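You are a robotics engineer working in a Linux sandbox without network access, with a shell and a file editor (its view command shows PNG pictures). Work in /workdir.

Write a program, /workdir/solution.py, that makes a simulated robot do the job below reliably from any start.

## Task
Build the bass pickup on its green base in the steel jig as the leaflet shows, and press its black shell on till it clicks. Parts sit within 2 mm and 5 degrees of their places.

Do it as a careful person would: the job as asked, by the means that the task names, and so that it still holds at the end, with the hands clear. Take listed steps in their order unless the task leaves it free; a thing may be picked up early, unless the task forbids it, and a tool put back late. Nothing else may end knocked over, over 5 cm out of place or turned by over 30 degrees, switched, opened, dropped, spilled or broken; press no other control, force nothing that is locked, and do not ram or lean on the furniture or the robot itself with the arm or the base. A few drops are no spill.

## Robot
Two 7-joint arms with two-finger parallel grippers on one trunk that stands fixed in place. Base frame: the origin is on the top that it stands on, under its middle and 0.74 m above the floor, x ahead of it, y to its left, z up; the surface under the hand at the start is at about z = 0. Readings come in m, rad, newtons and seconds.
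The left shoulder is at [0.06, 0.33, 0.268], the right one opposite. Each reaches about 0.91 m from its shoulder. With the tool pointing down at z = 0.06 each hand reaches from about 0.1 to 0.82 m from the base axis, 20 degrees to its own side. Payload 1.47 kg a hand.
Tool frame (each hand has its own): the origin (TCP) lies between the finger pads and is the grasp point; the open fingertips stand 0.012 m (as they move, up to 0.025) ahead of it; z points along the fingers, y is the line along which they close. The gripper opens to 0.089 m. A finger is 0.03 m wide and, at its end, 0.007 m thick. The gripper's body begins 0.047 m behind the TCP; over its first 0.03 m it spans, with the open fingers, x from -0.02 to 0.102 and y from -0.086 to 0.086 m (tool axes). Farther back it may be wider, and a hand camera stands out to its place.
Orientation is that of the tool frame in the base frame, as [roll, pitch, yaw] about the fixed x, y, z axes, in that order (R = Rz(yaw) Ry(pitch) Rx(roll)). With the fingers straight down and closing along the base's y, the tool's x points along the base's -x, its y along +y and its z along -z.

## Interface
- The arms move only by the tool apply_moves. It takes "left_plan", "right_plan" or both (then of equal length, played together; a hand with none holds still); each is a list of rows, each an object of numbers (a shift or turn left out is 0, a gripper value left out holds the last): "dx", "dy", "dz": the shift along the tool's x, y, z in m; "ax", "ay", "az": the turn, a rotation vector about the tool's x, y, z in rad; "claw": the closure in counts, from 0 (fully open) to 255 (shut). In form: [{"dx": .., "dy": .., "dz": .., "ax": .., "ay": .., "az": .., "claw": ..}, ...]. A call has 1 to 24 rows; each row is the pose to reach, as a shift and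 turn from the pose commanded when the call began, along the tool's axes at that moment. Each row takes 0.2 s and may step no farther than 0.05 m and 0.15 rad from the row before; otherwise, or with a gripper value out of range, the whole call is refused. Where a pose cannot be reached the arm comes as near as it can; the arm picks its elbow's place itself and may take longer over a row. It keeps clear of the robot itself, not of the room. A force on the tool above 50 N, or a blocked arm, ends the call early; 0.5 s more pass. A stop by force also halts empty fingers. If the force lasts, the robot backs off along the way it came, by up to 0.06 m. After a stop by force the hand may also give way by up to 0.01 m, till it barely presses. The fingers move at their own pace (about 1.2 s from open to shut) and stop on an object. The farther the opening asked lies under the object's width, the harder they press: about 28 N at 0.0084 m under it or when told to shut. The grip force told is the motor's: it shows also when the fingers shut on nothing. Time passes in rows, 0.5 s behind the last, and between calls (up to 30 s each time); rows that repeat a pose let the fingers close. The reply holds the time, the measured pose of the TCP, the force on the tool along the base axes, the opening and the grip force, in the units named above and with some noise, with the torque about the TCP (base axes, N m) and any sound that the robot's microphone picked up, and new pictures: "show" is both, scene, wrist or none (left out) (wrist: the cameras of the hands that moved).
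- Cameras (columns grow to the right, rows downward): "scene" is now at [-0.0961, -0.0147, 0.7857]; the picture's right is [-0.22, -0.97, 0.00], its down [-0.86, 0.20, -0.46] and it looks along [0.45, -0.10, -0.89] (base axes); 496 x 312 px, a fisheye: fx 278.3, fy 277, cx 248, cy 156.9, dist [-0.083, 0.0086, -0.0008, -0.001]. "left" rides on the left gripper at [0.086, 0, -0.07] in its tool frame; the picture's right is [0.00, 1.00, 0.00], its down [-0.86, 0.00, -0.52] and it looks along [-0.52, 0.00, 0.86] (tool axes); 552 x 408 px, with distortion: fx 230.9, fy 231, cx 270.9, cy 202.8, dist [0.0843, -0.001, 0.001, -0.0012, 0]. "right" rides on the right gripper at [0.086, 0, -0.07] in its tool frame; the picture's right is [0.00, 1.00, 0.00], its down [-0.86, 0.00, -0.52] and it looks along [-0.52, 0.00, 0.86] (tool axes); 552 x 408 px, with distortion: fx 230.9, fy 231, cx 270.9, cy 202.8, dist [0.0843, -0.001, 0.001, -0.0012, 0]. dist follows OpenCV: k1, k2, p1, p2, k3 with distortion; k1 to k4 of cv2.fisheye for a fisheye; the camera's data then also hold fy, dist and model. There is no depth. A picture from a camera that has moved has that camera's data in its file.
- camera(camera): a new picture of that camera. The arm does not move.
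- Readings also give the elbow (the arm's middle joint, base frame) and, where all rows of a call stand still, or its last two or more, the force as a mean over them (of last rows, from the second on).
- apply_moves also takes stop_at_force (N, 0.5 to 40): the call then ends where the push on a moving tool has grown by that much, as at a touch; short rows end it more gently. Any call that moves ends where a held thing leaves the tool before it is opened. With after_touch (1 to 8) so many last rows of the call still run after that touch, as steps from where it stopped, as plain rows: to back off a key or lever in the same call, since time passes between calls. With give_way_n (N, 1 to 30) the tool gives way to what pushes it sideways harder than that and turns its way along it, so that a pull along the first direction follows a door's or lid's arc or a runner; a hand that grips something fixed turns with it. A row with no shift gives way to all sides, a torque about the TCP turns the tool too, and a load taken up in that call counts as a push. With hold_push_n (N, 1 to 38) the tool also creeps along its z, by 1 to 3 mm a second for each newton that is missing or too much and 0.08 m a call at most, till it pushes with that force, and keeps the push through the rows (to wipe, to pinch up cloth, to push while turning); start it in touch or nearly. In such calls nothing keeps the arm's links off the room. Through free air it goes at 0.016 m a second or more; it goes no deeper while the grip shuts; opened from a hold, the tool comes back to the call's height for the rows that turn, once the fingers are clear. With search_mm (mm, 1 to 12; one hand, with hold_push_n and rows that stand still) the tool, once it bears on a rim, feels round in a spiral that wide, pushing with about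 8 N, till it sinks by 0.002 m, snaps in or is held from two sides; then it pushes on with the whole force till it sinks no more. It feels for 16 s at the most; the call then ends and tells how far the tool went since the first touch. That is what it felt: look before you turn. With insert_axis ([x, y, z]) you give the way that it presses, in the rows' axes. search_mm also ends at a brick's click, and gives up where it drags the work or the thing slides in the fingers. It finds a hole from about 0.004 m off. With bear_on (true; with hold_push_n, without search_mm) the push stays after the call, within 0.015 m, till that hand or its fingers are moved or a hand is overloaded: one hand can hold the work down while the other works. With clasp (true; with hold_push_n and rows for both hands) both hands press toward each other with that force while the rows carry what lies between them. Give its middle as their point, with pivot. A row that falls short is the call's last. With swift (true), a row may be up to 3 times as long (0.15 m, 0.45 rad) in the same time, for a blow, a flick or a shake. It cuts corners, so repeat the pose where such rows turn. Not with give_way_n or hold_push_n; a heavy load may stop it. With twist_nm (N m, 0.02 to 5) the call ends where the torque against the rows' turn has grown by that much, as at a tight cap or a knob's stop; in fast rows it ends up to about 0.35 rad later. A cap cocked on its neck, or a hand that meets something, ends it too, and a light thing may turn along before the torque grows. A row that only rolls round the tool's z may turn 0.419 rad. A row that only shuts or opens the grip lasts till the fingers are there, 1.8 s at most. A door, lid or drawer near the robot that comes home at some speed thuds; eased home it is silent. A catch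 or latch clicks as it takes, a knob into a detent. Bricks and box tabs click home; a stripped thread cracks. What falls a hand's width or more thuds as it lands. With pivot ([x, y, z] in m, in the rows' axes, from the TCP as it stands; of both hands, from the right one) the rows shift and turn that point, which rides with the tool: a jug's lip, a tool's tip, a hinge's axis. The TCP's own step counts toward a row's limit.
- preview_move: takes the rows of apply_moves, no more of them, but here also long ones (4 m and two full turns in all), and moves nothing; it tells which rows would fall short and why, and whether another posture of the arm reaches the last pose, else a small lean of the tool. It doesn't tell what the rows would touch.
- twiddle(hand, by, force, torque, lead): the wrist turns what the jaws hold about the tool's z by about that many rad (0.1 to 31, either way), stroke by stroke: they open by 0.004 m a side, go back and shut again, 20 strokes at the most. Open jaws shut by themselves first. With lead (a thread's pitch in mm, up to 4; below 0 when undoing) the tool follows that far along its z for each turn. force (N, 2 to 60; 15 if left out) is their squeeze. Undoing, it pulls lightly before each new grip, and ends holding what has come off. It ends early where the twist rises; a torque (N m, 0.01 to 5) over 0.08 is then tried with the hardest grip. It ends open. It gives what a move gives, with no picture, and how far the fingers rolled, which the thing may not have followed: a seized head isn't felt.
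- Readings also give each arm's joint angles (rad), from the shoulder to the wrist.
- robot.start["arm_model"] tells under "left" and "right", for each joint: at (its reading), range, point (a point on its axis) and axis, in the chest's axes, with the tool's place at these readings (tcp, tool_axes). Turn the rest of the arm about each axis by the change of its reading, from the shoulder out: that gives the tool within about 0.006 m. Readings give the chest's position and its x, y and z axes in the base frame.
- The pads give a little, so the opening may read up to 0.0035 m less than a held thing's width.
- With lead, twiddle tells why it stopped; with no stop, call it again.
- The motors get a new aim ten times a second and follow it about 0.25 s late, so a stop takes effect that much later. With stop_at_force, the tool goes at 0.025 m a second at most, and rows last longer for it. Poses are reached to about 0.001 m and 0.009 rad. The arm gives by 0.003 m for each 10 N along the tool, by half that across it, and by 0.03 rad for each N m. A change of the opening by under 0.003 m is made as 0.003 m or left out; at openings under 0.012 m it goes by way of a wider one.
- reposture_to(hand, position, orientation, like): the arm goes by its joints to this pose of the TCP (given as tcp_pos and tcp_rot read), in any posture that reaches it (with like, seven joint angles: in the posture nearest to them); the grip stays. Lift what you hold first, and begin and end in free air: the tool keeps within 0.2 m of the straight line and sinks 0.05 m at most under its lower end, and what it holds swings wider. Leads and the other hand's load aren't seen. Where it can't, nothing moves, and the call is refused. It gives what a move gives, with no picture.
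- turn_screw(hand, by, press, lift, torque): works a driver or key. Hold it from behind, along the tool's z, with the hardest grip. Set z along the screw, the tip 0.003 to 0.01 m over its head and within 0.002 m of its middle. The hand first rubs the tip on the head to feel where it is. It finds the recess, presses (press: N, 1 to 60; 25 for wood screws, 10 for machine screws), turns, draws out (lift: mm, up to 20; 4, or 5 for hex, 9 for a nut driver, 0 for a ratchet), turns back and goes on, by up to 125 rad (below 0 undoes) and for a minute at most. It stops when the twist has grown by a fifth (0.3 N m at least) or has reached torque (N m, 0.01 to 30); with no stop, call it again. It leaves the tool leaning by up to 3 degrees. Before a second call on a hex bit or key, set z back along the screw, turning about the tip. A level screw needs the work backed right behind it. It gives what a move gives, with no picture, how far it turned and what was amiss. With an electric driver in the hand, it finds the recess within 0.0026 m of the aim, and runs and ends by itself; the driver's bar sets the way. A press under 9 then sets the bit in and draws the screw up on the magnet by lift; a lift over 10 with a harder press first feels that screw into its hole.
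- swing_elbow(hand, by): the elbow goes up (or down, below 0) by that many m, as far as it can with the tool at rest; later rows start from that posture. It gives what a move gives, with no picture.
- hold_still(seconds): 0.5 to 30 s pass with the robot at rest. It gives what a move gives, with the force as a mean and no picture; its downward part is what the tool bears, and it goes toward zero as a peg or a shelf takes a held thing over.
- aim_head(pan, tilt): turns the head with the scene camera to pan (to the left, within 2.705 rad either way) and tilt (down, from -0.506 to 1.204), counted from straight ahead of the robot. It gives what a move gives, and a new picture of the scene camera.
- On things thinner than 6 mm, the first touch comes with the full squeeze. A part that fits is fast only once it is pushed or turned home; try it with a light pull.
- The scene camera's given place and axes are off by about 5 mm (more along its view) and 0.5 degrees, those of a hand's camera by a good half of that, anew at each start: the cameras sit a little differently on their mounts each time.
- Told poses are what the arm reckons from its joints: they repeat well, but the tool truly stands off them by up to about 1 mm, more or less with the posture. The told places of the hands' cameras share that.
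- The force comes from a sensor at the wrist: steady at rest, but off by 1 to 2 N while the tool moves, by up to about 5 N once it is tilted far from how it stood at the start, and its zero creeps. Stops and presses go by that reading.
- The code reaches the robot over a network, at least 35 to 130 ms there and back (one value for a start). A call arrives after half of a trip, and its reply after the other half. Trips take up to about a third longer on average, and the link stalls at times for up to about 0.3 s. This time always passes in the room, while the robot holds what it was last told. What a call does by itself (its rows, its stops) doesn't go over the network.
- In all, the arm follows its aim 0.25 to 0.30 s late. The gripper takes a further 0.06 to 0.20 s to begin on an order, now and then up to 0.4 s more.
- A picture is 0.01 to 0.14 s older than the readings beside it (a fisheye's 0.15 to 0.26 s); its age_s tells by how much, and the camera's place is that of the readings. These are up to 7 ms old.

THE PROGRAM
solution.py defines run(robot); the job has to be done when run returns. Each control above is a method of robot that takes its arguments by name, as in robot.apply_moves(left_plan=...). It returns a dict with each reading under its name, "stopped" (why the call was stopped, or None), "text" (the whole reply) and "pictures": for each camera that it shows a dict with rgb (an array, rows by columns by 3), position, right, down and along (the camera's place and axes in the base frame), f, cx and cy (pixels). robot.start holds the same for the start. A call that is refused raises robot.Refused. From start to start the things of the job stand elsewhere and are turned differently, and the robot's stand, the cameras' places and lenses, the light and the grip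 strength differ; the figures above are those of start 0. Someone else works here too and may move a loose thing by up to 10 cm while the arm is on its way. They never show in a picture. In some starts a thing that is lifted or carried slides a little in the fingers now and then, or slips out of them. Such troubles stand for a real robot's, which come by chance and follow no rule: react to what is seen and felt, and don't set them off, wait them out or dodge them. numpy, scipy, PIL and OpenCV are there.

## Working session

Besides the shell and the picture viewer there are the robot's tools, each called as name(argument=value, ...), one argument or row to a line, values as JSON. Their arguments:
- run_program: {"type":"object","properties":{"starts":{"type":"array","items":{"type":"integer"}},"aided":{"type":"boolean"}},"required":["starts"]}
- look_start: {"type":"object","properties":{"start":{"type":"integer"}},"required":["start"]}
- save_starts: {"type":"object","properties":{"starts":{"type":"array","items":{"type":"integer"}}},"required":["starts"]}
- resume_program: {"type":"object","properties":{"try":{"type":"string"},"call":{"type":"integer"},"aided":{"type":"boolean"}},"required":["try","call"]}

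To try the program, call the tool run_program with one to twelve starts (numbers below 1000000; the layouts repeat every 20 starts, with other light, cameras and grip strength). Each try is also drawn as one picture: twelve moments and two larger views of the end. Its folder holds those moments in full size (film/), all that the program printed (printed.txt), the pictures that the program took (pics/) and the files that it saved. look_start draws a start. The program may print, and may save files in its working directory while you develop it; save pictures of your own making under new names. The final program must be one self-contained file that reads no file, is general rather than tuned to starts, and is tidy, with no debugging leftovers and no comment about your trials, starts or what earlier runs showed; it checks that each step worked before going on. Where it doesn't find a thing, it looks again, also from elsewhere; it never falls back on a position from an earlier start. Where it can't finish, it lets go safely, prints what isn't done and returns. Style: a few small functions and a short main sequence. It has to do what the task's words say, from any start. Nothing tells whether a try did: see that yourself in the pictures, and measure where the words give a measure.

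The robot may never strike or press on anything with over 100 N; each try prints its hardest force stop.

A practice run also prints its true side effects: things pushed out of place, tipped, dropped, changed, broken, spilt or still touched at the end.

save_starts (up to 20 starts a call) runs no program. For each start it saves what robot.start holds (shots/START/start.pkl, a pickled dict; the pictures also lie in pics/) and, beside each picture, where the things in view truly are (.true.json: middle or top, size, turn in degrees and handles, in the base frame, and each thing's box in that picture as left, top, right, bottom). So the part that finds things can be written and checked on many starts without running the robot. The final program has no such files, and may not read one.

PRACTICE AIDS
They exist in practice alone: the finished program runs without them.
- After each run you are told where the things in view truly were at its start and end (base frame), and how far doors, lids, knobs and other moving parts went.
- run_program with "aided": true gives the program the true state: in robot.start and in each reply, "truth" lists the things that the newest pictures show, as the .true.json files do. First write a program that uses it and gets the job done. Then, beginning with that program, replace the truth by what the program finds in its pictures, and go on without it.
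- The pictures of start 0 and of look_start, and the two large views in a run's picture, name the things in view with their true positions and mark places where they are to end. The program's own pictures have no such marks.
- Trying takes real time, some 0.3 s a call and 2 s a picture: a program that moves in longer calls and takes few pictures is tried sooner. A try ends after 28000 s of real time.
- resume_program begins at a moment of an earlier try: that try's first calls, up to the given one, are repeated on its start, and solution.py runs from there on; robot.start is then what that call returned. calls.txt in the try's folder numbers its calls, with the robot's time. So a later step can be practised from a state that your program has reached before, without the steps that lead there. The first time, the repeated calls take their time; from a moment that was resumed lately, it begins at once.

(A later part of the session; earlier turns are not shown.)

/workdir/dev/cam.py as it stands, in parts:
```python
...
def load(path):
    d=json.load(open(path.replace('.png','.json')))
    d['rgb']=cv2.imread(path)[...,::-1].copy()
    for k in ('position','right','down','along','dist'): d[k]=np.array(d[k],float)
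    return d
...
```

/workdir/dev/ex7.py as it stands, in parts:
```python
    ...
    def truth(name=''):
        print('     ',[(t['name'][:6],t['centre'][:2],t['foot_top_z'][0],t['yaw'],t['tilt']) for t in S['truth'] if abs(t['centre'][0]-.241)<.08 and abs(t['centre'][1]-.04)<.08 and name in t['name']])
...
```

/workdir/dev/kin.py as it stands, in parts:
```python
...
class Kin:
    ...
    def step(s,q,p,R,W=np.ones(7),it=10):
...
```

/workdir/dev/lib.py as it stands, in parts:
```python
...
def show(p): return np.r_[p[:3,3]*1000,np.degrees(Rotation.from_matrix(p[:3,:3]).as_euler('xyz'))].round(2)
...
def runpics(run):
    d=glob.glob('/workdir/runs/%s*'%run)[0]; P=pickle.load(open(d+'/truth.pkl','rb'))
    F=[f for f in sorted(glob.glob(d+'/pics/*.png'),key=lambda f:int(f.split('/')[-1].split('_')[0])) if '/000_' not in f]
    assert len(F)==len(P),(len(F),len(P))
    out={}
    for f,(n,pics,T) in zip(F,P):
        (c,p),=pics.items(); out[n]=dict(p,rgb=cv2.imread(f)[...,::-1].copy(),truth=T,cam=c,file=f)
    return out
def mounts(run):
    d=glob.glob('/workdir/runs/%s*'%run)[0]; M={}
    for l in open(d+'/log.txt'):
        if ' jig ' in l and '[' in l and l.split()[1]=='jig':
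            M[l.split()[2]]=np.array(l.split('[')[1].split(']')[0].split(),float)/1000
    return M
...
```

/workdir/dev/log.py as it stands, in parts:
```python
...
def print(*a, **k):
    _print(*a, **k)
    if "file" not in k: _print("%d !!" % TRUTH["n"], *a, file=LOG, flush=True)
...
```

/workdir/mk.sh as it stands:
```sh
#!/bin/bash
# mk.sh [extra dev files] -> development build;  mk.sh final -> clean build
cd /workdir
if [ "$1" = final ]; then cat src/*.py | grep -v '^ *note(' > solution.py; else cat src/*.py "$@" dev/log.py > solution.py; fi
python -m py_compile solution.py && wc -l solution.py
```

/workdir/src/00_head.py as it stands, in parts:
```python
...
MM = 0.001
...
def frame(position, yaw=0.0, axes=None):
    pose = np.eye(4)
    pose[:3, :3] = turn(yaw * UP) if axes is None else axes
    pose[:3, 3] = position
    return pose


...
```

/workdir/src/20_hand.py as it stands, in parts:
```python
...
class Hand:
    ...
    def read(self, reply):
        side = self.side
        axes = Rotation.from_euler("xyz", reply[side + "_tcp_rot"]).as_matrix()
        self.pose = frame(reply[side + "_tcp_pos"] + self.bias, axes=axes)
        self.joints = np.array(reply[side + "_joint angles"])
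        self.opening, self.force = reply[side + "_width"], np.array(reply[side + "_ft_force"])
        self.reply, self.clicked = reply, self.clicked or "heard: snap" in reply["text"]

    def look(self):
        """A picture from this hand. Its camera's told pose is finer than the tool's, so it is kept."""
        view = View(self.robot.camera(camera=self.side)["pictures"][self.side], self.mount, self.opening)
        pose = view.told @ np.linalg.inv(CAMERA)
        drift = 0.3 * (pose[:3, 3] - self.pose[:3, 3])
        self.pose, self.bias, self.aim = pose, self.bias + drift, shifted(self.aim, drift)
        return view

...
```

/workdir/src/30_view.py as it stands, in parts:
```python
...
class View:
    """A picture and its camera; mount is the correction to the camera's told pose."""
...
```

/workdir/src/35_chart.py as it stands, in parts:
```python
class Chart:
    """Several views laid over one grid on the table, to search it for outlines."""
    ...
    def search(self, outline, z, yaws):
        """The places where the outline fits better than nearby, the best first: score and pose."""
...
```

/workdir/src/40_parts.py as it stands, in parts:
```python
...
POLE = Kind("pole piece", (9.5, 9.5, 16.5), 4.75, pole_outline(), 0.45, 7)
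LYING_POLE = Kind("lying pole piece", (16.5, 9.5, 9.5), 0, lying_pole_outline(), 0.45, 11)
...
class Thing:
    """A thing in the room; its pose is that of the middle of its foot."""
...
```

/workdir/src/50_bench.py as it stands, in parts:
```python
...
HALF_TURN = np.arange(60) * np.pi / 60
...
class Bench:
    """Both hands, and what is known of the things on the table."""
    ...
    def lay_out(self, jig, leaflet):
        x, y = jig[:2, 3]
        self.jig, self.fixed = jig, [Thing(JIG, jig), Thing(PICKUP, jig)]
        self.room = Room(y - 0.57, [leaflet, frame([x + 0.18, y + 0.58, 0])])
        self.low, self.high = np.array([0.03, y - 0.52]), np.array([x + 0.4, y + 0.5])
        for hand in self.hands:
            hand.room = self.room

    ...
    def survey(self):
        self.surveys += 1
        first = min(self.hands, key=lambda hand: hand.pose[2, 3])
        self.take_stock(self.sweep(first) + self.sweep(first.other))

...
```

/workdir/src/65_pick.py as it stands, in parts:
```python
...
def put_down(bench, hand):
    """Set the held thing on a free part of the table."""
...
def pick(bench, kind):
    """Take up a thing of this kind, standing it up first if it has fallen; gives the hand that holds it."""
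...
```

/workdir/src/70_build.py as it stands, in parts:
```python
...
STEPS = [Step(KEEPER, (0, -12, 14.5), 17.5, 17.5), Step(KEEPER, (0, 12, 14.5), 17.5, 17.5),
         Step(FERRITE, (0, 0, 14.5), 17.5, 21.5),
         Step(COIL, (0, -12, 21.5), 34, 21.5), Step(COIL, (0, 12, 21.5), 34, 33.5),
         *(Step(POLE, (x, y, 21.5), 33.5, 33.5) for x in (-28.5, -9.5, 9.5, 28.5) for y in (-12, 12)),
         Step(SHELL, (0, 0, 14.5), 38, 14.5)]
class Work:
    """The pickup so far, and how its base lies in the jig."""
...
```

```bash
cd /workdir && cat src/65_pick.py src/70_build.py dev/log.py dev/ex11.py
```

```text
def close_in(bench, kinds):
    """Go to a thing of these kinds and see it from above; gives the hand, the thing and the view."""
    for _ in range(8):
        thing = bench.find(kinds)
        spot = thing.pose[:3, 3]
        try:
            hand, (yaw, _, _) = choose_grip(bench.hands, thing, bench.fixed + bench.things)
        except Trouble:
            bench.forget(thing)
            continue
        bench.park(hand.other)
        views = hand.peer(spot, 0.15, [yaw]) or hand.peer(spot, 0.15) or hand.peer(spot, 0.22, lean=0.35)
        for new in filter(thing.matches, bench.revise(views, spot, 0.06)):
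            return hand, new, views
        print(f"the {thing.kind.name} is no longer at {spot.round(3)}")
        bench.forget(thing)
        bench.look_round(hand, spot)
    raise Trouble(f"no {kinds[0].name} is within reach")


def take(bench, hand, thing, views):
    """Take a thing that the views show and lift it; gives the lean of the grip."""
    kind = thing.kind
    bench.forget(thing)
    _, (yaw, offset, lean) = choose_grip([hand], thing, bench.fixed + bench.things)
    note("pick", kind.name, hand.side, thing.pose, thing.score, np.degrees(yaw), offset * 1000, lean)
    pose = grip_pose(thing, yaw, offset, lean)
    hand.travel(shifted(pose, CLEAR * UP), pose)
    hand.move(shifted(pose, 0.022 * UP), opening=kind.size[1] + PLAY, rest=5)
    views = views + [hand.look()]
    spread = np.array([.003, .003, .00005 if kind in (FERRITE, LYING_POLE) else .001, .002, .002, .0001 if kind is POLE else .05])
    thing.pose, met, _ = fit(kind.outline, views, thing.pose, spread)
    met = min(met, fit(kind.outline, views[-1:], thing.pose, spread / 4, reaches=(2,))[1])
    note("  fit", thing.pose, met, true=(kind, thing.pose))
    if met < 0.2:
        bench.look_round(hand, thing.pose[:3, 3])
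        raise Trouble(f"the {kind.name} is no longer under the hand")
    if kind is not POLE:
        yaw = heading(thing.pose) + np.pi * (np.cos(yaw - heading(thing.pose)) < 0)
    pose = grip_pose(thing, yaw, offset, lean)
    hand.move(shifted(pose, 0.018 * UP))
    hand.move(pose, pace=0.004, stop_at_force=4)
    hand.look()
    note("  down", (hand.pose - pose)[:3, 3] * 1000, hand.force, bool(hand.reply["stopped"]))
    if (hand.pose - pose)[2, 3] > kind.depth / 2.5 + 0.5 * MM:
        bench.look_round(hand, thing.pose[:3, 3])
        raise Trouble(f"the fingers met something beside the {kind.name}")
    hand.grip(0)
    hand.load = Thing(kind, np.linalg.inv(hand.pose) @ frame(thing.pose[:3, 3], heading(hand.pose)))
    hand.load.pose[1, 3] = 0
    check_grip(hand)
    hand.move(shifted(hand.aim, (CLEAR - thing.pose[2, 3]) * UP), pace=0.01)
    check_grip(hand)
    return lean


def check_grip(hand):
    kind = hand.load.kind
    if abs(hand.opening - kind.size[1]) > 1.5 * MM:
        note("  opening", hand.opening * 1000, hand.pose)
        raise Trouble(f"the {kind.name} is not in the fingers")


def resting_places(bench, hand):
    """Poses on the table in which the hand can put its load down, and from which it can be taken up again."""
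    points, things = np.r_[finger_points(hand.opening + PLAY), BODY], bench.fixed + bench.things
    for spot, yaw in itertools.product(bench.free_spots()[:60:3], heading(hand.pose) + np.radians([0, 45, -45, 90, -90, 135, -135, 180])):
        rest = Thing(hand.load.kind, frame(spot, yaw))
        pose = rest.pose @ np.linalg.inv(hand.load.pose)
        costs = hand.options(shifted(pose, CLEAR * UP), hand.opening, pose)[1]
        if len(costs) and costs[0] < 3 and min(thing.distance(carry(pose, points)).min() for thing in things) > 0.01:
            with contextlib.suppress(Trouble):
                if rest.kind is not LYING_POLE or choose_grip([hand], rest, things)[1][2] == STEEP:
                    yield rest, pose


def put_down(bench, hand):
    """Set the held thing on a free part of the table."""
    for rest, pose in itertools.islice(resting_places(bench, hand), 4):
        with contextlib.suppress(Trouble):
            hand.travel(shifted(pose, CLEAR * UP), pose)
            hand.move(shifted(pose, -4 * MM * UP), pace=2.5 * MM, stop_at_force=3)
            note("  put", rest.pose, (hand.pose - pose)[:3, 3] * 1000, hand.force, hand.opening * 1000)
            if (hand.pose - pose)[2, 3] < 6 * MM:
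                hand.release(PLAY)
                bench.things.append(rest)
                return
            hand.rise(CLEAR + 0.02)
    raise Trouble(f"there is no room to put the {hand.load.kind.name} down")


def pick(bench, kind):
    """Take up a thing of this kind, standing it up first if it has fallen; gives the hand that holds it."""
    for _ in range(4):
        hand, thing, views = close_in(bench, (POLE, LYING_POLE) if kind is POLE else (kind,))
        lean = take(bench, hand, thing, views)
        if thing.kind is kind:
            return hand
        if lean == STEEP:
            hand.load = Thing(POLE, hand.load.pose @ ON_END)
        put_down(bench, hand)
    raise Trouble(f"the {kind.name} does not stay on its end")


# ---------------------------------------------------------------- building

class Step:
    """A part's place on the base, the height at which it meets its guide, and that of what is under the fingers; in mm."""

    def __init__(self, kind, place, rim, floor):
        self.kind, self.place, self.rim, self.floor = kind, np.array(place) * MM, rim * MM, floor * MM


STEPS = [Step(KEEPER, (0, -12, 14.5), 17.5, 17.5), Step(KEEPER, (0, 12, 14.5), 17.5, 17.5),
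         Step(FERRITE, (0, 0, 14.5), 17.5, 21.5),
         Step(COIL, (0, -12, 21.5), 34, 21.5), Step(COIL, (0, 12, 21.5), 34, 33.5),
         *(Step(POLE, (x, y, 21.5), 33.5, 33.5) for x in (-28.5, -9.5, 9.5, 28.5) for y in (-12, 12)),
         Step(SHELL, (0, 0, 14.5), 38, 14.5)]


class Work:
    """The pickup so far, and how its base lies in the jig."""

    def __init__(self):
        self.done, self.play = [], np.eye(4)

    def outline(self):
        coils = [step.place for step in self.done if step.kind is COIL]
        outline = base_outline(bare=not self.done).join(pins_outline(*(-12, 12)[len(coils):]))
        for place in coils:
            outline.join(COIL.outline, place)
        return outline

    def measure(self, hand, view):
        base, met, _ = fit(self.outline(), [view], hand.jig @ self.play, [.001, .001, .0001, .0001, .0001, .01], reaches=(4, 2, 1.5))
        note("  base", np.linalg.inv(hand.jig) @ base, met, true=(JIG, base))
        if met > 0.25:
            self.play = np.linalg.inv(hand.jig) @ base

    def seat(self, hand, step):
        return hand.jig @ self.play @ frame(step.place, (hand.sense + 1) * np.pi / 2)


def measure_load(hand, view):
    load = hand.load
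    pose, met, _ = fit(load.kind.over_base, [view], hand.pose @ load.pose, [.002, .0002, .001, .002, .03, .005])
    note("  load", np.linalg.inv(hand.pose @ load.pose) @ pose, met, true=(load.kind, hand.pose @ load.pose))
    if met > 0.35:
        load.pose = np.linalg.inv(hand.pose) @ pose


def insert(hand, work, step):
    """Carry the held part over its place, lower it in and let go."""
    def tool(height):
        return shifted(work.seat(hand, step) @ np.linalg.inv(hand.load.pose), (height - step.place[2]) * UP)

    def foot():
        return (np.linalg.inv(hand.jig) @ hand.pose @ hand.load.pose)[2, 3]

    hand.travel(tool(CLEAR), tool(step.place[2]))
    check_grip(hand)
    view = hand.look()
    measure_load(hand, view)
    view.hide(Thing(step.kind, hand.pose @ hand.load.pose).corners(MM))
    work.measure(hand, view)
    hover = step.rim + 2.5 * MM
    hand.move(shifted(tool(hover), (hand.aim - hand.pose)[:3, 3] / 2), pace=0.005, stop_at_force=4)
    for _ in range(4):
        hand.look()
        miss = (tool(hover) - hand.pose)[:3, 3] * [1, 1, 0]
        note("  miss", miss * 1000, true=(step.kind, work.seat(hand, step)))
        if np.abs(miss).max() < 0.55 * MM:
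            break
        hand.move(shifted(hand.aim, 0.8 * miss))
    check_grip(hand)
    tips = carry(np.linalg.inv(hand.load.pose), finger_points(hand.opening))[:, 2].min()
    lowest = max(step.place[2], step.floor - tips)
    hand.move(shifted(hand.aim, (lowest - 3 * MM - foot()) * UP), pace=1.5 * MM, stop_at_force=4)
    note("  in", foot() * 1000, lowest * 1000, hand.force, bool(hand.reply["stopped"]))
    if foot() > lowest + 1.5 * MM:
        hand.move(hand.aim, rest=2, hold_push_n=8, search_mm=3)
        hand.aim = hand.pose
        note("  search", foot() * 1000, (hand.pose - tool(hover))[:2, 3] * 1000, hand.force, (hand.reply["stopped"] or "")[:60])
    check_grip(hand)
    hand.release(7 * MM)


def check(bench, hand, work, step):
    seat = work.seat(hand, step)
    top = carry(seat, step.kind.size[2] * UP)
    if step.kind is SHELL:
        for force in (4, 24, 4):
            height = hand.touch(top, heading(seat), 0.038, force)
            note("  press", height * 1000, hand.clicked)
            hand.rise(CLEAR)
    elif step.kind is not POLE:
        for size in (3, 5, 0):
            height = hand.touch(top, heading(seat))
            note("  touch", height * 1000)
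            if height > 0.7 * MM and size:
                hand.wiggle(size * MM)
            hand.rise(CLEAR)
            if height <= 0.7 * MM:
                break
    work.done.append(step)
    hand.grip(FULL_OPENING)
    view = bench.overlook(hand)
    work.measure(hand, view)
    pose, met, _ = fit(step.kind.over_base, [view], work.seat(hand, step), [.001, .001, .0002, .001, .001, .01], reaches=(3, 2, 1.5))
    note("  placed", np.linalg.inv(work.seat(hand, step)) @ pose, met, true=(step.kind, work.seat(hand, step)))


def add_part(bench, work, step):
    for _ in range(5):
        try:
            hand = pick(bench, step.kind)
            insert(hand, work, step)
            return check(bench, hand, work, step)
        except Trouble as trouble:
            print(trouble)
            let_go(bench)
            note("  lost", look=bench, kind=step.kind)
    raise Trouble(f"the {step.kind.name} could not be put in")


def let_go(bench):
    for hand in bench.hands:
        if hand.pose[2, 3] < 0.15:
            hand.release(PLAY)
            hand.grip(FULL_OPENING)


def run(robot):
    bench, work = Bench(robot), Work()
    try:
        bench.get_bearings()
        for step in STEPS:
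            add_part(bench, work, step)
    except Trouble as trouble:
        print(f"{trouble}; not done:", ", ".join(step.kind.name for step in STEPS[len(work.done):]))
    for hand in bench.hands:
        bench.park(hand)


import pickle, sys, time
LOG = open("log.txt", "w"); TRUTH = {"now": [], "n": 0, "seen": set()}
NAMES = {"jig": "pickup base", "keeper bar": "keeper", "ferrite bar": "ferrite", "coil": "coil", "pole piece": "pole p", "shell": "shell"}
def fmt(v):
    if isinstance(v, np.ndarray) and v.shape == (4, 4):
        e = np.degrees(Rotation.from_matrix(v[:3, :3]).as_euler("xyz"))
        return "<%.1f %.1f %.1f|%.1f %.1f %.1f>" % (*(v[:3, 3] * 1000), *e)
    if isinstance(v, np.ndarray): return "[" + " ".join("%.1f" % x for x in v.ravel()) + "]"
    if isinstance(v, (float, np.floating)): return "%.2f" % v
    if isinstance(v, (list, tuple)): return "(" + " ".join(fmt(x) for x in v) + ")"
    return str(v).replace("\n", " / ")
def note(*a, true=None, look=None, kind=None):
    s = " ".join(fmt(v) for v in a)
    if true is not None:
        T = [t for t in TRUTH["now"] if NAMES.get(true[0].name, "pole p") in t["name"]]
        if T:
            t = min(T, key=lambda t: np.linalg.norm(np.array(t["centre"][:2]) - true[1][:2, 3]))
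            d = true[1][:3, :3].T @ (np.r_[t["centre"][:2], t["foot_top_z"][0]] - true[1][:3, 3]) * 1000
            s += " TRUE %s yaw %.0f tilt %s" % (fmt(d), (t["yaw"] - np.degrees(heading(true[1])) + 90) % 180 - 90, t.get("tilt"))
    if look is not None:
        seen = {}
        for c in ("left", "right", "scene"):
            look.robot.camera(camera=c)
            for t in TRUTH["now"]:
                if NAMES[kind.name] in t["name"]: seen[tuple(t["centre"])] = t
        s += " " + str([(t["centre"], t["foot_top_z"][0], t["yaw"], t["tilt"]) for t in seen.values() if t["tilt"] > 1 or not kind.small or tuple(t["centre"]) not in TRUTH["seen"] and abs(t["centre"][2] - 0.03) > 0.0015])
    print("%d %s" % (TRUTH["n"], s), file=LOG, flush=True)
_print = print
def print(*a, **k):
    _print(*a, **k)
    if "file" not in k: _print("%d !!" % TRUTH["n"], *a, file=LOG, flush=True)
_run = run
def run(robot):
    PICS = []
    def wrap(name):
        f = getattr(robot, name)
        def g(**k):
            TRUTH["n"] += 1
            r = f(**k)
            if r.get("pictures"):
                TRUTH["now"] = r.get("truth", [])
                if TRUTH["n"] < 60: TRUTH["seen"] |= {tuple(t["centre"]) for t in TRUTH["now"]}
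                PICS.append((TRUTH["n"], {c: {a: b for a, b in p.items() if a != "rgb"} for c, p in r["pictures"].items()}, TRUTH["now"]))
            for l in r["text"].split("\n"):
                if "heard" in l: note("  HEARD", name, l)
            return r
        setattr(robot, name, g)
    for name in ("camera", "aim_head", "apply_moves", "reposture_to", "hold_still"): wrap(name)
    try: _run(robot)
    finally:
        pickle.dump(PICS, open("truth.pkl", "wb")); _print("calls", TRUTH["n"], "pics", len(PICS), "cpu", round(time.process_time()))
def run(robot):
    bench, work = Bench(robot), Work()
    bench.get_bearings()
    for t in list(bench.things):
        if t.kind is POLE: t.score = 0.1
    hand = pick(bench, POLE)
    hand.look(); note("held", hand.load.pose, true=(POLE, hand.pose @ hand.load.pose))
    put_down(bench, hand)
```

```bash
cd /workdir && ls runs | tail -12 && sed -n 238,275p runs/016_start2/calls.txt | cut -c1-170 && grep -n "" runs/016_start2/log.txt | sed -n '/opening/,+8p' | head -20 | cut -c1-250
```

```text
011_start0
012_start0
013_start1
013_start13
013_start19
013_start5
014_start0
015_start0
016_start1
016_start2
016_start3
016_start4
238 411.0 s apply_moves
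239 411.2 s camera
240 411.5 s camera
241 411.8 s camera
242 416.8 s reposture_to
243 418.5 s reposture_to
244 420.6 s reposture_to
245 420.8 s camera
246 425.5 s reposture_to
247 427.6 s apply_moves
248 427.9 s camera
249 429.0 s apply_moves
250 430.8 s apply_moves
251 431.1 s camera
252 432.8 s apply_moves
253 434.8 s apply_moves
254 437.3 s reposture_to
255 437.6 s camera
256 439.0 s apply_moves
257 439.2 s camera
258 442.3 s apply_moves
259 443.6 s apply_moves
260 444.8 s apply_moves
261 446.8 s apply_moves
262 447.9 s reposture_to
263 448.2 s camera
264 454.1 s reposture_to
265 454.4 s camera
266 460.1 s reposture_to
267 462.3 s apply_moves
268 462.5 s camera
269 463.6 s apply_moves
270 465.4 s apply_moves
271 465.6 s camera
272 467.2 s apply_moves
273 469.0 s apply_moves
274 471.6 s reposture_to
275 471.8 s camera
65:244   opening 0.00 <540.1 -275.5 83.9|179.9 -0.0 -60.2>
66:244 !! the pole piece is not in the fingers
67:249   lost [([0.534, -0.278, 0.005], -0.002, -66.0, 90), ([0.372, -0.005, 0.008], 0.0, -86.0, 0), ([0.263, -0.301, 0.008], 0.0, -121.0, 0), ([0.435, 0.034, 0.008], 0.0, 102.0, 0), ([0.32, -0.083, 0.008], 0.0, 132.0, 0)]
68:253 pick pole piece left <371.5 89.2 0.0|0.0 0.0 0.0> 0.82 0.00 0 0
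69:256   fit <371.7 89.8 -0.5|-0.0 0.0 -0.0> 0.44 TRUE [-0.7 -0.8 0.5] yaw -64 tilt 0
70:263   load <-0.8 0.0 0.2|-0.0 -0.2 -0.0> 0.53 TRUE [-0.0 -1.3 0.7] yaw -64 tilt 0
71:263   base <0.3 -0.1 -0.0|-0.0 -0.0 -0.1> 0.65 TRUE [1.3 -0.6 12.1] yaw -0 tilt 0
72:265   miss [0.1 0.4 0.0] TRUE [0.8 -0.6 14.6] yaw -64 tilt 0
73:266   in 24.69 24.63 [-0.3 0.8 0.7] True
```

resume_program(
  try="016_start2",
  call=261,
  aided=true,
)

```text
start 2: the program crashed; ended at 451 s after 6 calls; force stops 0; side effects: none; picture: runs/017_start2/film.png
truly, at the start (base frame, m): ferrite bar middle [0.301, 0.276, 0.018], turned -111.0 degrees; keeper bar middle [0.353, 0.256, 0.018], turned -111.0 degrees; keeper bar middle [0.404, 0.237, 0.018], turned -111.0 degrees; pickup coil middle [0.402, -0.282, 0.006], turned 146.0 degrees; pickup coil middle [0.305, -0.161, 0.006], turned 83.0 degrees; pole piece middle [0.372, -0.005, 0.008], turned -86.0 degrees; pole piece middle [0.371, 0.089, 0.008], turned 116.0 degrees; pole piece middle [0.541, -0.275, 0.008], turned -100.0 degrees; pole piece middle [0.263, -0.301, 0.008], turned -121.0 degrees; pole piece middle [0.435, 0.034, 0.008], turned 102.0 degrees; pole piece middle [0.442, 0.084, 0.008], turned -28.0 degrees; pole piece middle [0.32, -0.083, 0.008], turned 132.0 degrees; pickup shell middle [0.164, 0.071, 0.011], turned 38.0 degrees; pole stand middle [0.416, -0.16, 0.006], turned -90.0 degrees; leaflet middle [0.605, 0.015, 0.133], turned -92.0 degrees; pickup base middle [0.291, 0.04, 0.023], turned -90.0 degrees
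truly, at the end (base frame, m): ferrite bar middle [0.291, 0.039, 0.018], turned 90.0 degrees; keeper bar middle [0.303, 0.039, 0.018], turned 90.0 degrees; keeper bar middle [0.278, 0.04, 0.018], turned 90.0 degrees; pickup coil middle [0.303, 0.039, 0.028], turned 90.0 degrees; pickup coil middle [0.278, 0.039, 0.028], turned 90.0 degrees; pole piece middle [0.372, -0.005, 0.008], turned -86.0 degrees; pole piece middle [0.303, 0.068, 0.03], turned 23.0 degrees; pole piece middle [0.6, -0.237, 0.005], turned -57.0 degrees; pole piece middle [0.263, -0.301, 0.008], turned -121.0 degrees; pole piece middle [0.435, 0.034, 0.008], turned 102.0 degrees; pole piece middle [0.442, 0.084, 0.008], turned -28.0 degrees; pole piece middle [0.32, -0.083, 0.008], turned 132.0 degrees; pickup shell middle [0.164, 0.071, 0.011], turned 38.0 degrees; pickup base middle [0.291, 0.04, 0.023], turned -90.0 degrees; ribbed board middle [0.353, 0.256, 0.007], turned -111.0 degrees; pole stand middle [0.416, -0.16, 0.006], turned -90.0 degrees
calls 6 pics 6 cpu 7
Traceback (most recent call last):
  File "solution.py", line 1180, in run
    try: _run(robot)
         ~~~~^^^^^^^
  File "solution.py", line 1124, in run
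    bench.get_bearings()
    ~~~~~~~~~~~~~~~~~~^^
  File "solution.py", line 708, in get_bearings
    jig, leaflet = find_jig_and_leaflet(self.robot)
                   ~~~~~~~~~~~~~~~~~~~~^^^^^^^^^^^^
  File "solution.py", line 695, in find_jig_and_leaflet
    raise Trouble("the jig and its leaflet were not found")
<run_path>.Trouble: the jig and its leaflet were not found
```

```bash
cd /workdir && head -12 runs/016_start2/log.txt | cut -c1-200; python - <<'E'
import pickle
P=pickle.load(open('runs/016_start2/truth.pkl','rb'))
for n,p,T in P:
    for t in T:
        if 'pole p' in t['name'] and t['tilt']>1: print(n,list(p),t['centre'],t['yaw'],t['tilt'])
E
grep -n "truly, at the end" -A0 runs/016_start2/*.txt | cut -c1-600; ls runs/016_start2
```

```text
1 scene 0.45 0.59
14   plate -0.18 [0.1 0.1 0.6]
16 jig right 4 <290.6 39.7 -0.2|-0.1 -0.0 -90.1> 0.73 [-2.3 1.1 3.6 1.9 1.8 0.1]
41   plate -0.04 [-0.2 0.6 0.1]
43 jig left 4 <291.7 40.6 -0.1|-0.1 0.0 -89.7> 0.75 [-1.9 0.3 -5.6 -4.8 -0.8 -5.2]
52 stock ((shel <163.5 70.2 0.0|0.0 0.0 39.0> 0.91) (keep <405.0 238.2 14.0|0.0 0.0 69.0> 0.88) (coil <304.5 -160.8 0.0|0.0 0.0 81.0> 0.87) (coil <402.0 -282.3 0.0|0.0 0.0 147.0> 0.87) (keep <354.0 25
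54 pick keeper bar left <404.5 237.7 14.0|0.0 0.0 69.0> 0.93 69.00 0.00 0
57   fit <405.0 237.2 14.2|-0.0 -0.0 69.3> 0.81 TRUE [-0.5 0.9 -0.2] yaw -0 tilt 0
65   load <0.1 0.0 -0.0|-0.0 -0.4 0.0> 0.70 TRUE [0.0 -0.5 -0.2] yaw 0 tilt 1
65   base <-0.2 0.2 -0.0|0.0 -0.0 -0.2> 0.78 TRUE [0.9 -0.9 12.1] yaw -0 tilt 0
67   miss [0.4 0.2 0.0] TRUE [0.8 -0.9 4.5] yaw -0 tilt 1
68   in 15.49 14.50 [-0.2 0.5 0.3] True
247 ['left'] [0.534, -0.278, 0.005] -66.0 90
248 ['right'] [0.534, -0.278, 0.005] -66.0 90
249 ['scene'] [0.534, -0.278, 0.005] -66.0 90
253 ['left'] [0.534, -0.278, 0.005] -66.0 90
256 ['left'] [0.534, -0.278, 0.005] -66.0 90
259 ['left'] [0.534, -0.278, 0.005] -66.0 90
263 ['left'] [0.534, -0.278, 0.005] -66.0 90
265 ['left'] [0.534, -0.278, 0.005] -66.0 90
271 ['left'] [0.534, -0.278, 0.005] -66.0 90
273 ['left'] [0.534, -0.278, 0.005] -66.0 90
276 ['left'] [0.534, -0.278, 0.005] -66.0 90
279 ['left'] [0.534, -0.278, 0.005] -66.0 90
283 ['left'] [0.534, -0.278, 0.005] -66.0 90
285 ['left'] [0.534, -0.278, 0.005] -66.0 90
291 ['left'] [0.534, -0.278, 0.005] -66.0 90
293 ['left'] [0.534, -0.278, 0.005] -66.0 90
296 ['left'] [0.534, -0.278, 0.005] -66.0 90
299 ['left'] [0.534, -0.278, 0.005] -66.0 90
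303 ['left'] [0.534, -0.278, 0.005] -66.0 90
305 ['left'] [0.534, -0.278, 0.005] -66.0 90
311 ['left'] [0.534, -0.278, 0.005] -66.0 90
313 ['left'] [0.534, -0.278, 0.005] -66.0 90
316 ['left'] [0.534, -0.278, 0.005] -66.0 90
319 ['left'] [0.534, -0.278, 0.005] -66.0 90
323 ['left'] [0.534, -0.278, 0.005] -66.0 90
325 ['left'] [0.534, -0.278, 0.005] -66.0 90
331 ['left'] [0.534, -0.278, 0.005] -66.0 90
333 ['left'] [0.534, -0.278, 0.005] -66.0 90
336 ['left'] [0.534, -0.278, 0.005] -66.0 90
339 ['left'] [0.534, -0.278, 0.005] -66.0 90
343 ['left'] [0.534, -0.278, 0.005] -66.0 90
345 ['left'] [0.534, -0.278, 0.005] -66.0 90
351 ['left'] [0.534, -0.278, 0.005] -66.0 90
353 ['left'] [0.534, -0.278, 0.005] -66.0 90
356 ['left'] [0.534, -0.278, 0.005] -66.0 90
359 ['left'] [0.534, -0.278, 0.005] -66.0 90
363 ['left'] [0.534, -0.278, 0.005] -66.0 90
365 ['left'] [0.534, -0.278, 0.005] -66.0 90
371 ['left'] [0.534, -0.278, 0.005] -66.0 90
376 ['left'] [0.534, -0.278, 0.005] -66.0 90
381 ['left'] [0.534, -0.278, 0.005] -66.0 90
394 ['left'] [0.534, -0.278, 0.005] -66.0 90
397 ['left'] [0.534, -0.278, 0.005] -66.0 90
404 ['left'] [0.534, -0.278, 0.005] -66.0 90
407 ['left'] [0.534, -0.278, 0.005] -66.0 90
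409 ['left'] [0.534, -0.278, 0.005] -66.0 90
412 ['left'] [0.534, -0.278, 0.005] -66.0 90
414 ['left'] [0.534, -0.278, 0.005] -66.0 90
416 ['left'] [0.534, -0.278, 0.005] -66.0 90
419 ['left'] [0.534, -0.278, 0.005] -66.0 90
421 ['left'] [0.534, -0.278, 0.005] -66.0 90
427 ['right'] [0.534, -0.278, 0.005] -66.0 90
429 ['right'] [0.534, -0.278, 0.005] -66.0 90
432 ['right'] [0.534, -0.278, 0.005] -66.0 90
441 ['left'] [0.534, -0.278, 0.005] -66.0 90
444 ['left'] [0.534, -0.278, 0.005] -66.0 90
447 ['left'] [0.534, -0.278, 0.005] -66.0 90
450 ['left'] [0.534, -0.278, 0.005] -66.0 90
452 ['left'] [0.534, -0.278, 0.005] -66.0 90
455 ['left'] [0.534, -0.278, 0.005] -66.0 90
461 ['left'] [0.534, -0.278, 0.005] -66.0 90
462 ['right'] [0.534, -0.278, 0.005] -66.0 90
463 ['scene'] [0.534, -0.278, 0.005] -66.0 90
465 ['left'] [0.534, -0.278, 0.005] -66.0 90
468 ['left'] [0.534, -0.278, 0.005] -66.0 90
474 ['left'] [0.534, -0.278, 0.005] -66.0 90
475 ['right'] [0.534, -0.278, 0.005] -66.0 90
476 ['scene'] [0.534, -0.278, 0.005] -66.0 90
478 ['left'] [0.534, -0.278, 0.005] -66.0 90
481 ['left'] [0.534, -0.278, 0.005] -66.0 90
487 ['left'] [0.534, -0.278, 0.005] -66.0 90
488 ['right'] [0.534, -0.278, 0.005] -66.0 90
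489 ['scene'] [0.534, -0.278, 0.005] -66.0 90
491 ['left'] [0.534, -0.278, 0.005] -66.0 90
494 ['left'] [0.534, -0.278, 0.005] -66.0 90
500 ['left'] [0.534, -0.278, 0.005] -66.0 90
503 ['left'] [0.534, -0.278, 0.005] -66.0 90
504 ['right'] [0.534, -0.278, 0.005] -66.0 90
505 ['scene'] [0.534, -0.278, 0.005] -66.0 90
508 ['left'] [0.534, -0.278, 0.005] -66.0 90
511 ['left'] [0.534, -0.278, 0.005] -66.0 90
517 ['left'] [0.534, -0.278, 0.005] -66.0 90
518 ['right'] [0.534, -0.278, 0.005] -66.0 90
519 ['scene'] [0.534, -0.278, 0.005] -66.0 90
calls.txt
film
film.png
log.txt
pics
printed.txt
solution.py
truth.pkl
```

```bash
cd /workdir && tail -2 runs/016_start2/calls.txt; grep calls runs/016_start2/printed.txt; head -60 runs/016_start2/calls.txt | awk '{printf "%s:%s ", $1, substr($4,1,3)}'; echo; awk '{print $4}' runs/016_start2/calls.txt | sort | uniq -c; python - <<'E'
import pickle
P=pickle.load(open('/workdir/runs/016_start2/truth.pkl','rb'))
print([n for n,p,T in P][:70])
E
grep camera runs/016_start2/calls.txt | awk '{printf "%s ", $1}' | cut -c1-300
```

```text
511 844.6 s camera
512 849.5 s reposture_to
calls 520 pics 141 cpu 126
1:aim 2:rep 3:rep 4:rep 5:cam 6:rep 7:cam 8:rep 9:cam 10:rep 11:cam 12:rep 13:app 14:app 15:app 16:app 17:rep 18:cam 19:rep 20:cam 21:rep 22:rep 23:rep 24:rep 25:cam 26:rep 27:cam 28:rep 29:rep 30:rep 31:rep 32:cam 33:rep 34:cam 35:rep 36:cam 37:rep 38:cam 39:rep 40:app 41:app 42:app 43:app 44:rep 45:cam 46:rep 47:cam 48:rep 49:rep 50:cam 51:rep 52:cam 53:rep 54:cam 55:rep 56:app 57:cam 58:app 59:app 60:cam 
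      1 aim_head
    194 apply_moves
    140 camera
    177 reposture_to
[1, 5, 7, 9, 11, 18, 20, 25, 27, 32, 34, 36, 38, 45, 47, 50, 52, 54, 57, 60, 65, 67, 77, 79, 82, 85, 90, 92, 102, 104, 107, 110, 114, 116, 136, 141, 144, 147, 151, 153, 164, 167, 170, 173, 177, 179, 189, 202, 206, 209, 215, 217, 223, 236, 239, 242, 247, 248, 249, 253, 256, 259, 263, 265, 271, 273, 276, 279, 283, 285]
5 7 9 11 18 20 25 27 32 34 36 38 45 47 50 52 54 57 60 65 67 77 79 82 85 90 92 102 104 107 110 114 116 136 141 144 147 151 153 164 167 170 173 177 179 189 194 198 201 207 209 215 228 231 234 239 240 241 245 248 251 255 257 263 265 268 271 275 277 283 285 288 291 295 297 303 305 308 311 315 317 323 32
```

```bash
cd /workdir && python - <<'E'
s=open('dev/log.py').read()
s=s.replace('''            TRUTH["n"] += 1
            r = f(**k)
''','''            r = f(**k)
            TRUTH["n"] += 1
''')
s=s.replace('''def note(*a, true=None, look=None, kind=None):
''','''KINDS = {k.name: k for k in list(globals().values()) if isinstance(k, Kind)}
def save_state(bench, work):
    pack = lambda things: [(t.kind.name, t.pose, t.score) for t in things]
    pickle.dump(dict(hands=[(h.jig, h.mount, h.bias) for h in bench.hands], fixed=pack(bench.fixed), things=pack(bench.things), jig=bench.jig,
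                     leaflet=bench.room.leaflets[0], done=[STEPS.index(s) for s in work.done], play=work.play), open("state_%d.pkl" % TRUTH["n"], "wb"))
def load_state(robot, path):
    S = pickle.load(open(path, "rb")); bench, work = Bench(robot), Work()
    for h, (jig, mount, bias) in zip(bench.hands, S["hands"]):
        h.jig, h.mount, h.bias = jig, mount, bias; h.read(robot.start); h.aim = h.pose
    bench.lay_out(S["jig"], S["leaflet"])
    bench.fixed, bench.things = ([Thing(KINDS[k], p, s) for k, p, s in S[n]] for n in ("fixed", "things"))
    work.done, work.play = [STEPS[i] for i in S["done"]], S["play"]
    return bench, work
def note(*a, true=None, look=None, kind=None, state=None):
    if state: save_state(*state)
''')
s=s.replace('NAMES[kind.name] in','NAMES.get(kind.name, "pole p") in')
open('dev/log.py','w').write(s)
s=open('src/70_build.py').read()
s=s.replace('''    for _ in range(5):
        try:
            hand = pick''','''    note("STEP", STEPS.index(step), step.kind.name, state=(bench, work))
    for _ in range(5):
        try:
            hand = pick''')
open('src/70_build.py','w').write(s)
E
cat > dev/ex11.py <<'E'
def run(robot):
    bench, work = Bench(robot), Work()
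    r, l = bench.hands
    r.jig, r.mount = frame([.2906, .0397, -.0002], np.radians(-90.1)), np.array([-2.3, 1.1, 3.6, 1.9, 1.8, 0.1]) * MM
    l.jig, l.mount = frame([.2917, .0406, -.0001], np.radians(-89.7)), np.array([-1.9, 0.3, -5.6, -4.8, -0.8, -5.2]) * MM
    bench.lay_out(r.jig, frame([0.537, 0.015, 0], np.radians(-2)))
    work.done = STEPS[:5]
    bench.survey()
    for t in list(bench.things):
        if t.kind is POLE: t.score = 0.1
    hand = pick(bench, POLE)
    hand.look(); note("held", hand.load.pose, true=(POLE, hand.pose @ hand.load.pose))
    put_down(bench, hand)
E
./mk.sh dev/ex11.py
```

```text
1202 solution.py
```

resume_program(
  try="016_start2",
  call=238,
  aided=true,
)

```text
start 2: the program ran to its end; ended at 465 s after 37 calls; force stops 0; side effects: none; picture: runs/018_start2/film.png
truly, at the start (base frame, m): ferrite bar middle [0.301, 0.276, 0.018], turned -111.0 degrees; keeper bar middle [0.353, 0.256, 0.018], turned -111.0 degrees; keeper bar middle [0.404, 0.237, 0.018], turned -111.0 degrees; pickup coil middle [0.402, -0.282, 0.006], turned 146.0 degrees; pickup coil middle [0.305, -0.161, 0.006], turned 83.0 degrees; pole piece middle [0.372, -0.005, 0.008], turned -86.0 degrees; pole piece middle [0.371, 0.089, 0.008], turned 116.0 degrees; pole piece middle [0.541, -0.275, 0.008], turned -100.0 degrees; pole piece middle [0.263, -0.301, 0.008], turned -121.0 degrees; pole piece middle [0.435, 0.034, 0.008], turned 102.0 degrees; pole piece middle [0.442, 0.084, 0.008], turned -28.0 degrees; pole piece middle [0.32, -0.083, 0.008], turned 132.0 degrees; pickup shell middle [0.164, 0.071, 0.011], turned 38.0 degrees; pole stand middle [0.416, -0.16, 0.006], turned -90.0 degrees; leaflet middle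 [0.605, 0.015, 0.133], turned -92.0 degrees; pickup base middle [0.291, 0.04, 0.023], turned -90.0 degrees
truly, at the end (base frame, m): pickup coil middle [0.303, 0.04, 0.028], turned 90.0 degrees; pickup coil middle [0.278, 0.039, 0.028], turned 90.0 degrees; pole piece middle [0.309, -0.311, 0.008], turned -121.0 degrees; pickup shell middle [0.164, 0.071, 0.011], turned 38.0 degrees; pole stand middle [0.416, -0.16, 0.006], turned -90.0 degrees; pickup base middle [0.291, 0.04, 0.023], turned -90.0 degrees; leaflet middle [0.605, 0.015, 0.133], turned -92.0 degrees
calls 37 pics 12 cpu 14
```

```bash
cd /workdir && cut -c1-700 runs/018_start2/log.txt; python - <<'E'
import pickle
P=pickle.load(open('runs/018_start2/truth.pkl','rb'))
last=None
for n,p,T in P:
    L=[(t['centre'],t['yaw'],t['tilt']) for t in T if 'pole p' in t['name'] and t['tilt']>1]
    if L!=last: print(n,list(p),L)
    last=L
E
```

```text
21 stock ((shel <165.0 70.2 0.0|0.0 0.0 39.0> 0.92) (pole <261.0 -301.8 0.0|0.0 0.0 0.0> 0.82) (pole <444.0 85.2 0.0|0.0 0.0 0.0> 0.76) (pole <319.5 -82.8 0.0|0.0 0.0 0.0> 0.64) (pole <372.0 -4.8 0.0|0.0 0.0 0.0> 0.63) (pole <370.5 89.7 0.0|0.0 0.0 0.0> 0.57))
24 pick pole piece left <262.0 -300.8 0.0|0.0 0.0 0.0> 0.78 270.00 0 0
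27   fit <263.2 -301.3 0.1|0.0 0.0 0.0> 0.53 TRUE [-0.2 0.3 -0.1] yaw 59 tilt 0
30   down [-0.1 -0.8 -0.3] [0.0 0.6 -0.2] False
33 held <-0.0 0.0 34.7|179.9 0.2 -0.0> TRUE [-0.1 -1.4 0.5] yaw -31 tilt 0
35   put <310.0 -310.3 0.0|0.0 0.0 -89.9> [0.1 -0.6 0.1] [-0.2 0.7 0.5] 9.70
3 ['right'] [([0.6, -0.237, 0.005], -57.0, 90)]
14 ['left'] []
```

```bash
cd /workdir && cat dev/lib.py dev/see.py; ls runs/018_start2/pics | head -30; cat runs/018_start2/calls.txt | tail -40 | awk '{printf "%s:%s ", $1, substr($4,1,3)}'
```

```text
import sys,glob,pickle,json
sys.path.insert(0,'/workdir/dev')
import cam
from cam import load
import numpy as np, cv2
np.set_printoptions(precision=3,suppress=True,linewidth=170)
def note(*a,**k): pass
for f in sorted(glob.glob('/workdir/src/*.py')): exec(compile(open(f).read(),f,'exec'))
def overlay(view, outline, pose, S=4, pad=25, reach=1.5, gam=0.7):
    P=np.linalg.inv(view.camera)@pose
    pts,e,n,st=find_edges(view,outline,P,reach); at=view.pixels(carry(P,pts))
    if not len(at): return np.zeros((10,10,3),np.uint8)
    x0,y0=np.maximum(at.min(0)-pad,0).astype(int); x1,y1=np.minimum(at.max(0)+pad,view.rgb.shape[1::-1]).astype(int)
    im=cv2.resize((255*(view.rgb[y0:y1,x0:x1]/255.)**gam).astype(np.uint8),None,fx=S,fy=S,interpolation=cv2.INTER_CUBIC)
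    for a,b,s in zip(at,e,st):
        cv2.circle(im,tuple(np.round(((a-[x0,y0])+.5)*S-.5).astype(int)),1,(255,0,0) if s>0.04 else (0,0,255),-1)
    return im[::-1,::-1].copy()
def tile(ims,out,cols=3):
    H=max(i.shape[0] for i in ims); W=max(i.shape[1] for i in ims)
    ims=[cv2.copyMakeBorder(np.ascontiguousarray(i),0,H-i.shape[0],0,W-i.shape[1],cv2.BORDER_CONSTANT) for i in ims]
    while len(ims)%cols: ims.append(ims[0]*0)
    cv2.imwrite(out,np.vstack([np.hstack(ims[i:i+cols]) for i in range(0,len(ims),cols)])[...,::-1])
def topv(view,pose,hx,hy,z,res,gam=0.7):
    X,Y=np.meshgrid(np.arange(-hx,hx,res),np.arange(hy,-hy,-res))
    uv=view.project(carry(pose,np.stack([X,Y,0*X+z],-1)*MM)).astype(np.float32)
    return (255*(cv2.remap(view.rgb,uv[...,0],uv[...,1],cv2.INTER_CUBIC)/255.)**gam).astype(np.uint8)
def show(p): return np.r_[p[:3,3]*1000,np.degrees(Rotation.from_matrix(p[:3,:3]).as_euler('xyz'))].round(2)
def dataset(path):
    D=pickle.load(open(path,'rb'))
    D['views']=[View(p,D[h]['mount'],0.089) for h in ('left','right') for p in D[h]['survey']]
    D['calviews']=[View(p,D[h]['mount'],0.089) for h in ('left','right') for p in D[h]['cal']]
    D['jig']=D['left']['jig']; return D
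def near_truth(D,name,pose):
    T=[t for t in D['truth'] if name in t['name']]
    if not T: return 999,0
    t=min(T,key=lambda t:np.linalg.norm(t['centre'][:2]-pose[:2,3]))
    return np.linalg.norm(t['centre'][:2]-pose[:2,3])*1000, (np.degrees(heading(pose))-t['yaw']+90)%180-90
def runpics(run):
    d=glob.glob('/workdir/runs/%s*'%run)[0]; P=pickle.load(open(d+'/truth.pkl','rb'))
    F=[f for f in sorted(glob.glob(d+'/pics/*.png'),key=lambda f:int(f.split('/')[-1].split('_')[0])) if '/000_' not in f]
    assert len(F)==len(P),(len(F),len(P))
    out={}
    for f,(n,pics,T) in zip(F,P):
        (c,p),=pics.items(); out[n]=dict(p,rgb=cv2.imread(f)[...,::-1].copy(),truth=T,cam=c,file=f)
    return out
def mounts(run):
    d=glob.glob('/workdir/runs/%s*'%run)[0]; M={}
    for l in open(d+'/log.txt'):
        if ' jig ' in l and '[' in l and l.split()[1]=='jig':
            M[l.split()[2]]=np.array(l.split('[')[1].split(']')[0].split(),float)/1000
    return M
def pic(p,S=1,gam=0.75,box=None):
    im=p['rgb'][::-1,::-1] if p['cam']!='scene' else p['rgb']
    if box: im=im[box[1]:box[3],box[0]:box[2]]
    return cv2.resize((255*(im/255.)**gam).astype(np.uint8),None,fx=S,fy=S,interpolation=cv2.INTER_CUBIC)
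from lib import *
# see.py run cols scale box|- calls...
P=runpics(sys.argv[1]); box=None if sys.argv[4]=='-' else list(map(int,sys.argv[4].split(',')))
ims=[]
for n in sys.argv[5:]:
    k=min(P,key=lambda k:abs(k-int(n))); im=np.ascontiguousarray(pic(P[k],float(sys.argv[3]),box=box)); cv2.putText(im,str(k),(5,18),0,0.6,(255,255,0),2); ims.append(im)
tile(ims,'/workdir/tmp/a.png',int(sys.argv[2]))
281_right.json
281_right.png
283_right.json
283_right.png
285_right.json
285_right.png
288_right.json
288_right.png
293_left.json
293_left.png
295_left.json
295_left.png
298_left.json
298_left.png
300_left.json
300_left.png
304_left.json
304_left.png
307_left.json
307_left.png
310_left.json
310_left.png
313_left.json
313_left.png
236:app 237:app 238:app 239:rep 240:rep 241:cam 242:rep 243:cam 244:rep 245:cam 246:rep 247:rep 248:cam 249:rep 250:rep 251:rep 252:cam 253:rep 254:cam 255:rep 256:rep 257:cam 258:rep 259:cam 260:rep 261:rep 262:cam 263:rep 264:app 265:cam 266:app 267:app 268:cam 269:app 270:app 271:cam 272:rep 273:app 274:app 275:app 
```

```bash
cd /workdir/dev && python see.py 018 2 1 - 3 5 7 10
```

```text
(no output)
```

View /workdir/tmp/a.png

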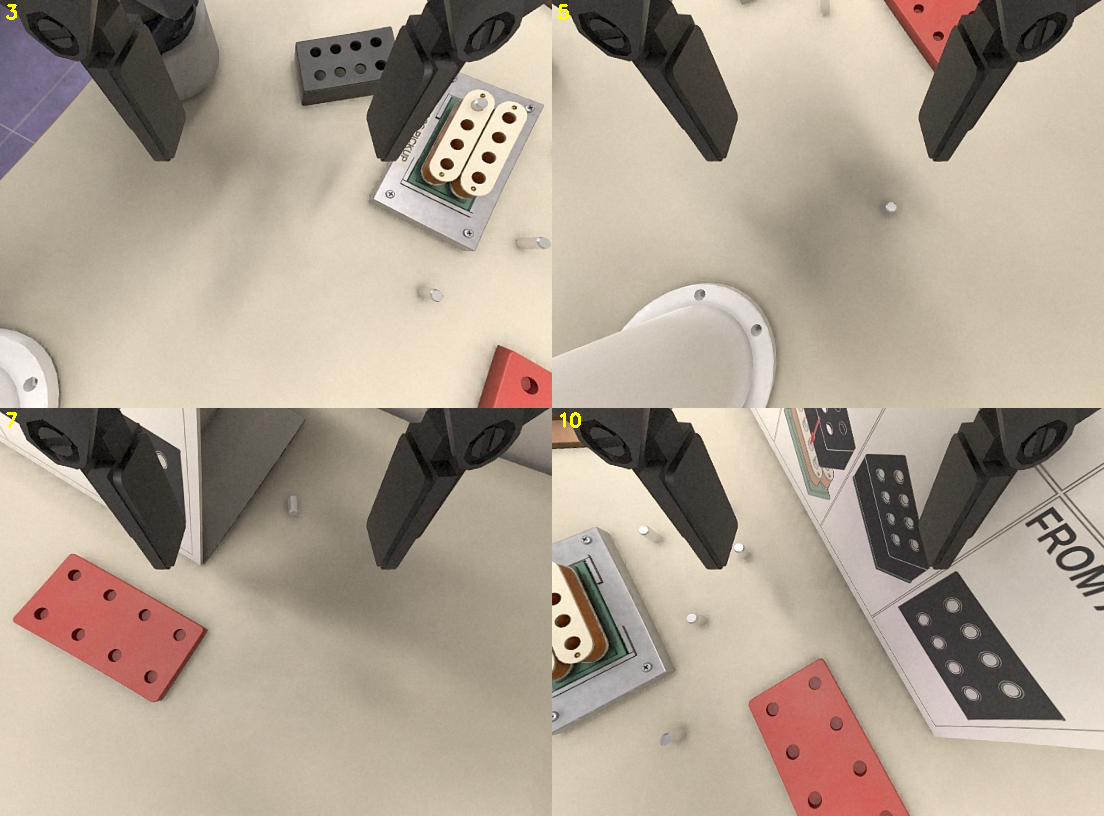

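```bash
cd /workdir/dev && cat > t13.py <<'E'
from lib import *
P=runpics('018'); M=mounts('016_start2')
V=[View(P[k],M[P[k]['cam']],0.089) for k in sorted(P) if k<=21]
for spot in [(0.6,-0.237),(0.435,0.034),(0.371,0.089),(0.372,-0.005)]:
    spot=np.array(spot)
    for name,vs in [('all',V)]+[(str(i),[v]) for i,v in enumerate(V)]:
        c=Chart(vs,spot-0.04,spot+0.04)
        out=[]
        for kind,y in ((POLE,[0]),(LYING_POLE,HALF_TURN)):
            h=[(s,p) for s,p in c.search(kind.outline,0,y) if np.linalg.norm(p[:2,3]-spot)<0.012]
            if h: out.append((kind.name[:4],round(float(h[0][0]),2),show(h[0][1])[[0,1,5]].tolist()))
        if out: print(spot,name,out)
E
python t13.py
```

```text
[ 0.6   -0.237] all [('pole', 0.34, [596.0, -238.0, 0.0]), ('lyin', 0.17, [597.5, -239.5, 69.0])]
[ 0.6   -0.237] 2 [('pole', 0.52, [590.0, -241.0, 0.0]), ('lyin', 0.48, [599.0, -236.5, 33.0])]
[0.435 0.034] all [('pole', 0.37, [434.0, 33.0, 0.0])]
[0.435 0.034] 3 [('pole', 0.37, [434.0, 33.0, 0.0])]
[0.371 0.089] all [('pole', 0.56, [370.0, 89.5, 0.0]), ('lyin', 0.2, [374.5, 85.0, 3.0])]
[0.371 0.089] 3 [('pole', 0.82, [370.0, 88.0, 0.0]), ('lyin', 0.3, [367.0, 100.0, 33.0])]
[0.371 0.089] 4 [('pole', 0.73, [370.0, 91.0, 0.0]), ('lyin', 0.28, [379.0, 80.5, 63.0])]
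[0.371 0.089] 7 [('pole', 0.75, [373.0, 91.0, 0.0]), ('lyin', 0.32, [365.5, 89.5, 117.0])]
[ 0.372 -0.005] all [('pole', 0.62, [371.0, -6.0, 0.0]), ('lyin', 0.12, [372.5, 0.0, 3.0])]
[ 0.372 -0.005] 0 [('pole', 0.48, [369.5, -4.5, 0.0]), ('lyin', 0.17, [377.0, 0.0, 21.0])]
[ 0.372 -0.005] 3 [('pole', 0.83, [371.0, -6.0, 0.0]), ('lyin', 0.35, [371.0, 0.0, 18.0])]
[ 0.372 -0.005] 7 [('pole', 0.73, [374.0, -3.0, 0.0]), ('lyin', 0.28, [371.0, -15.0, 147.0])]
```

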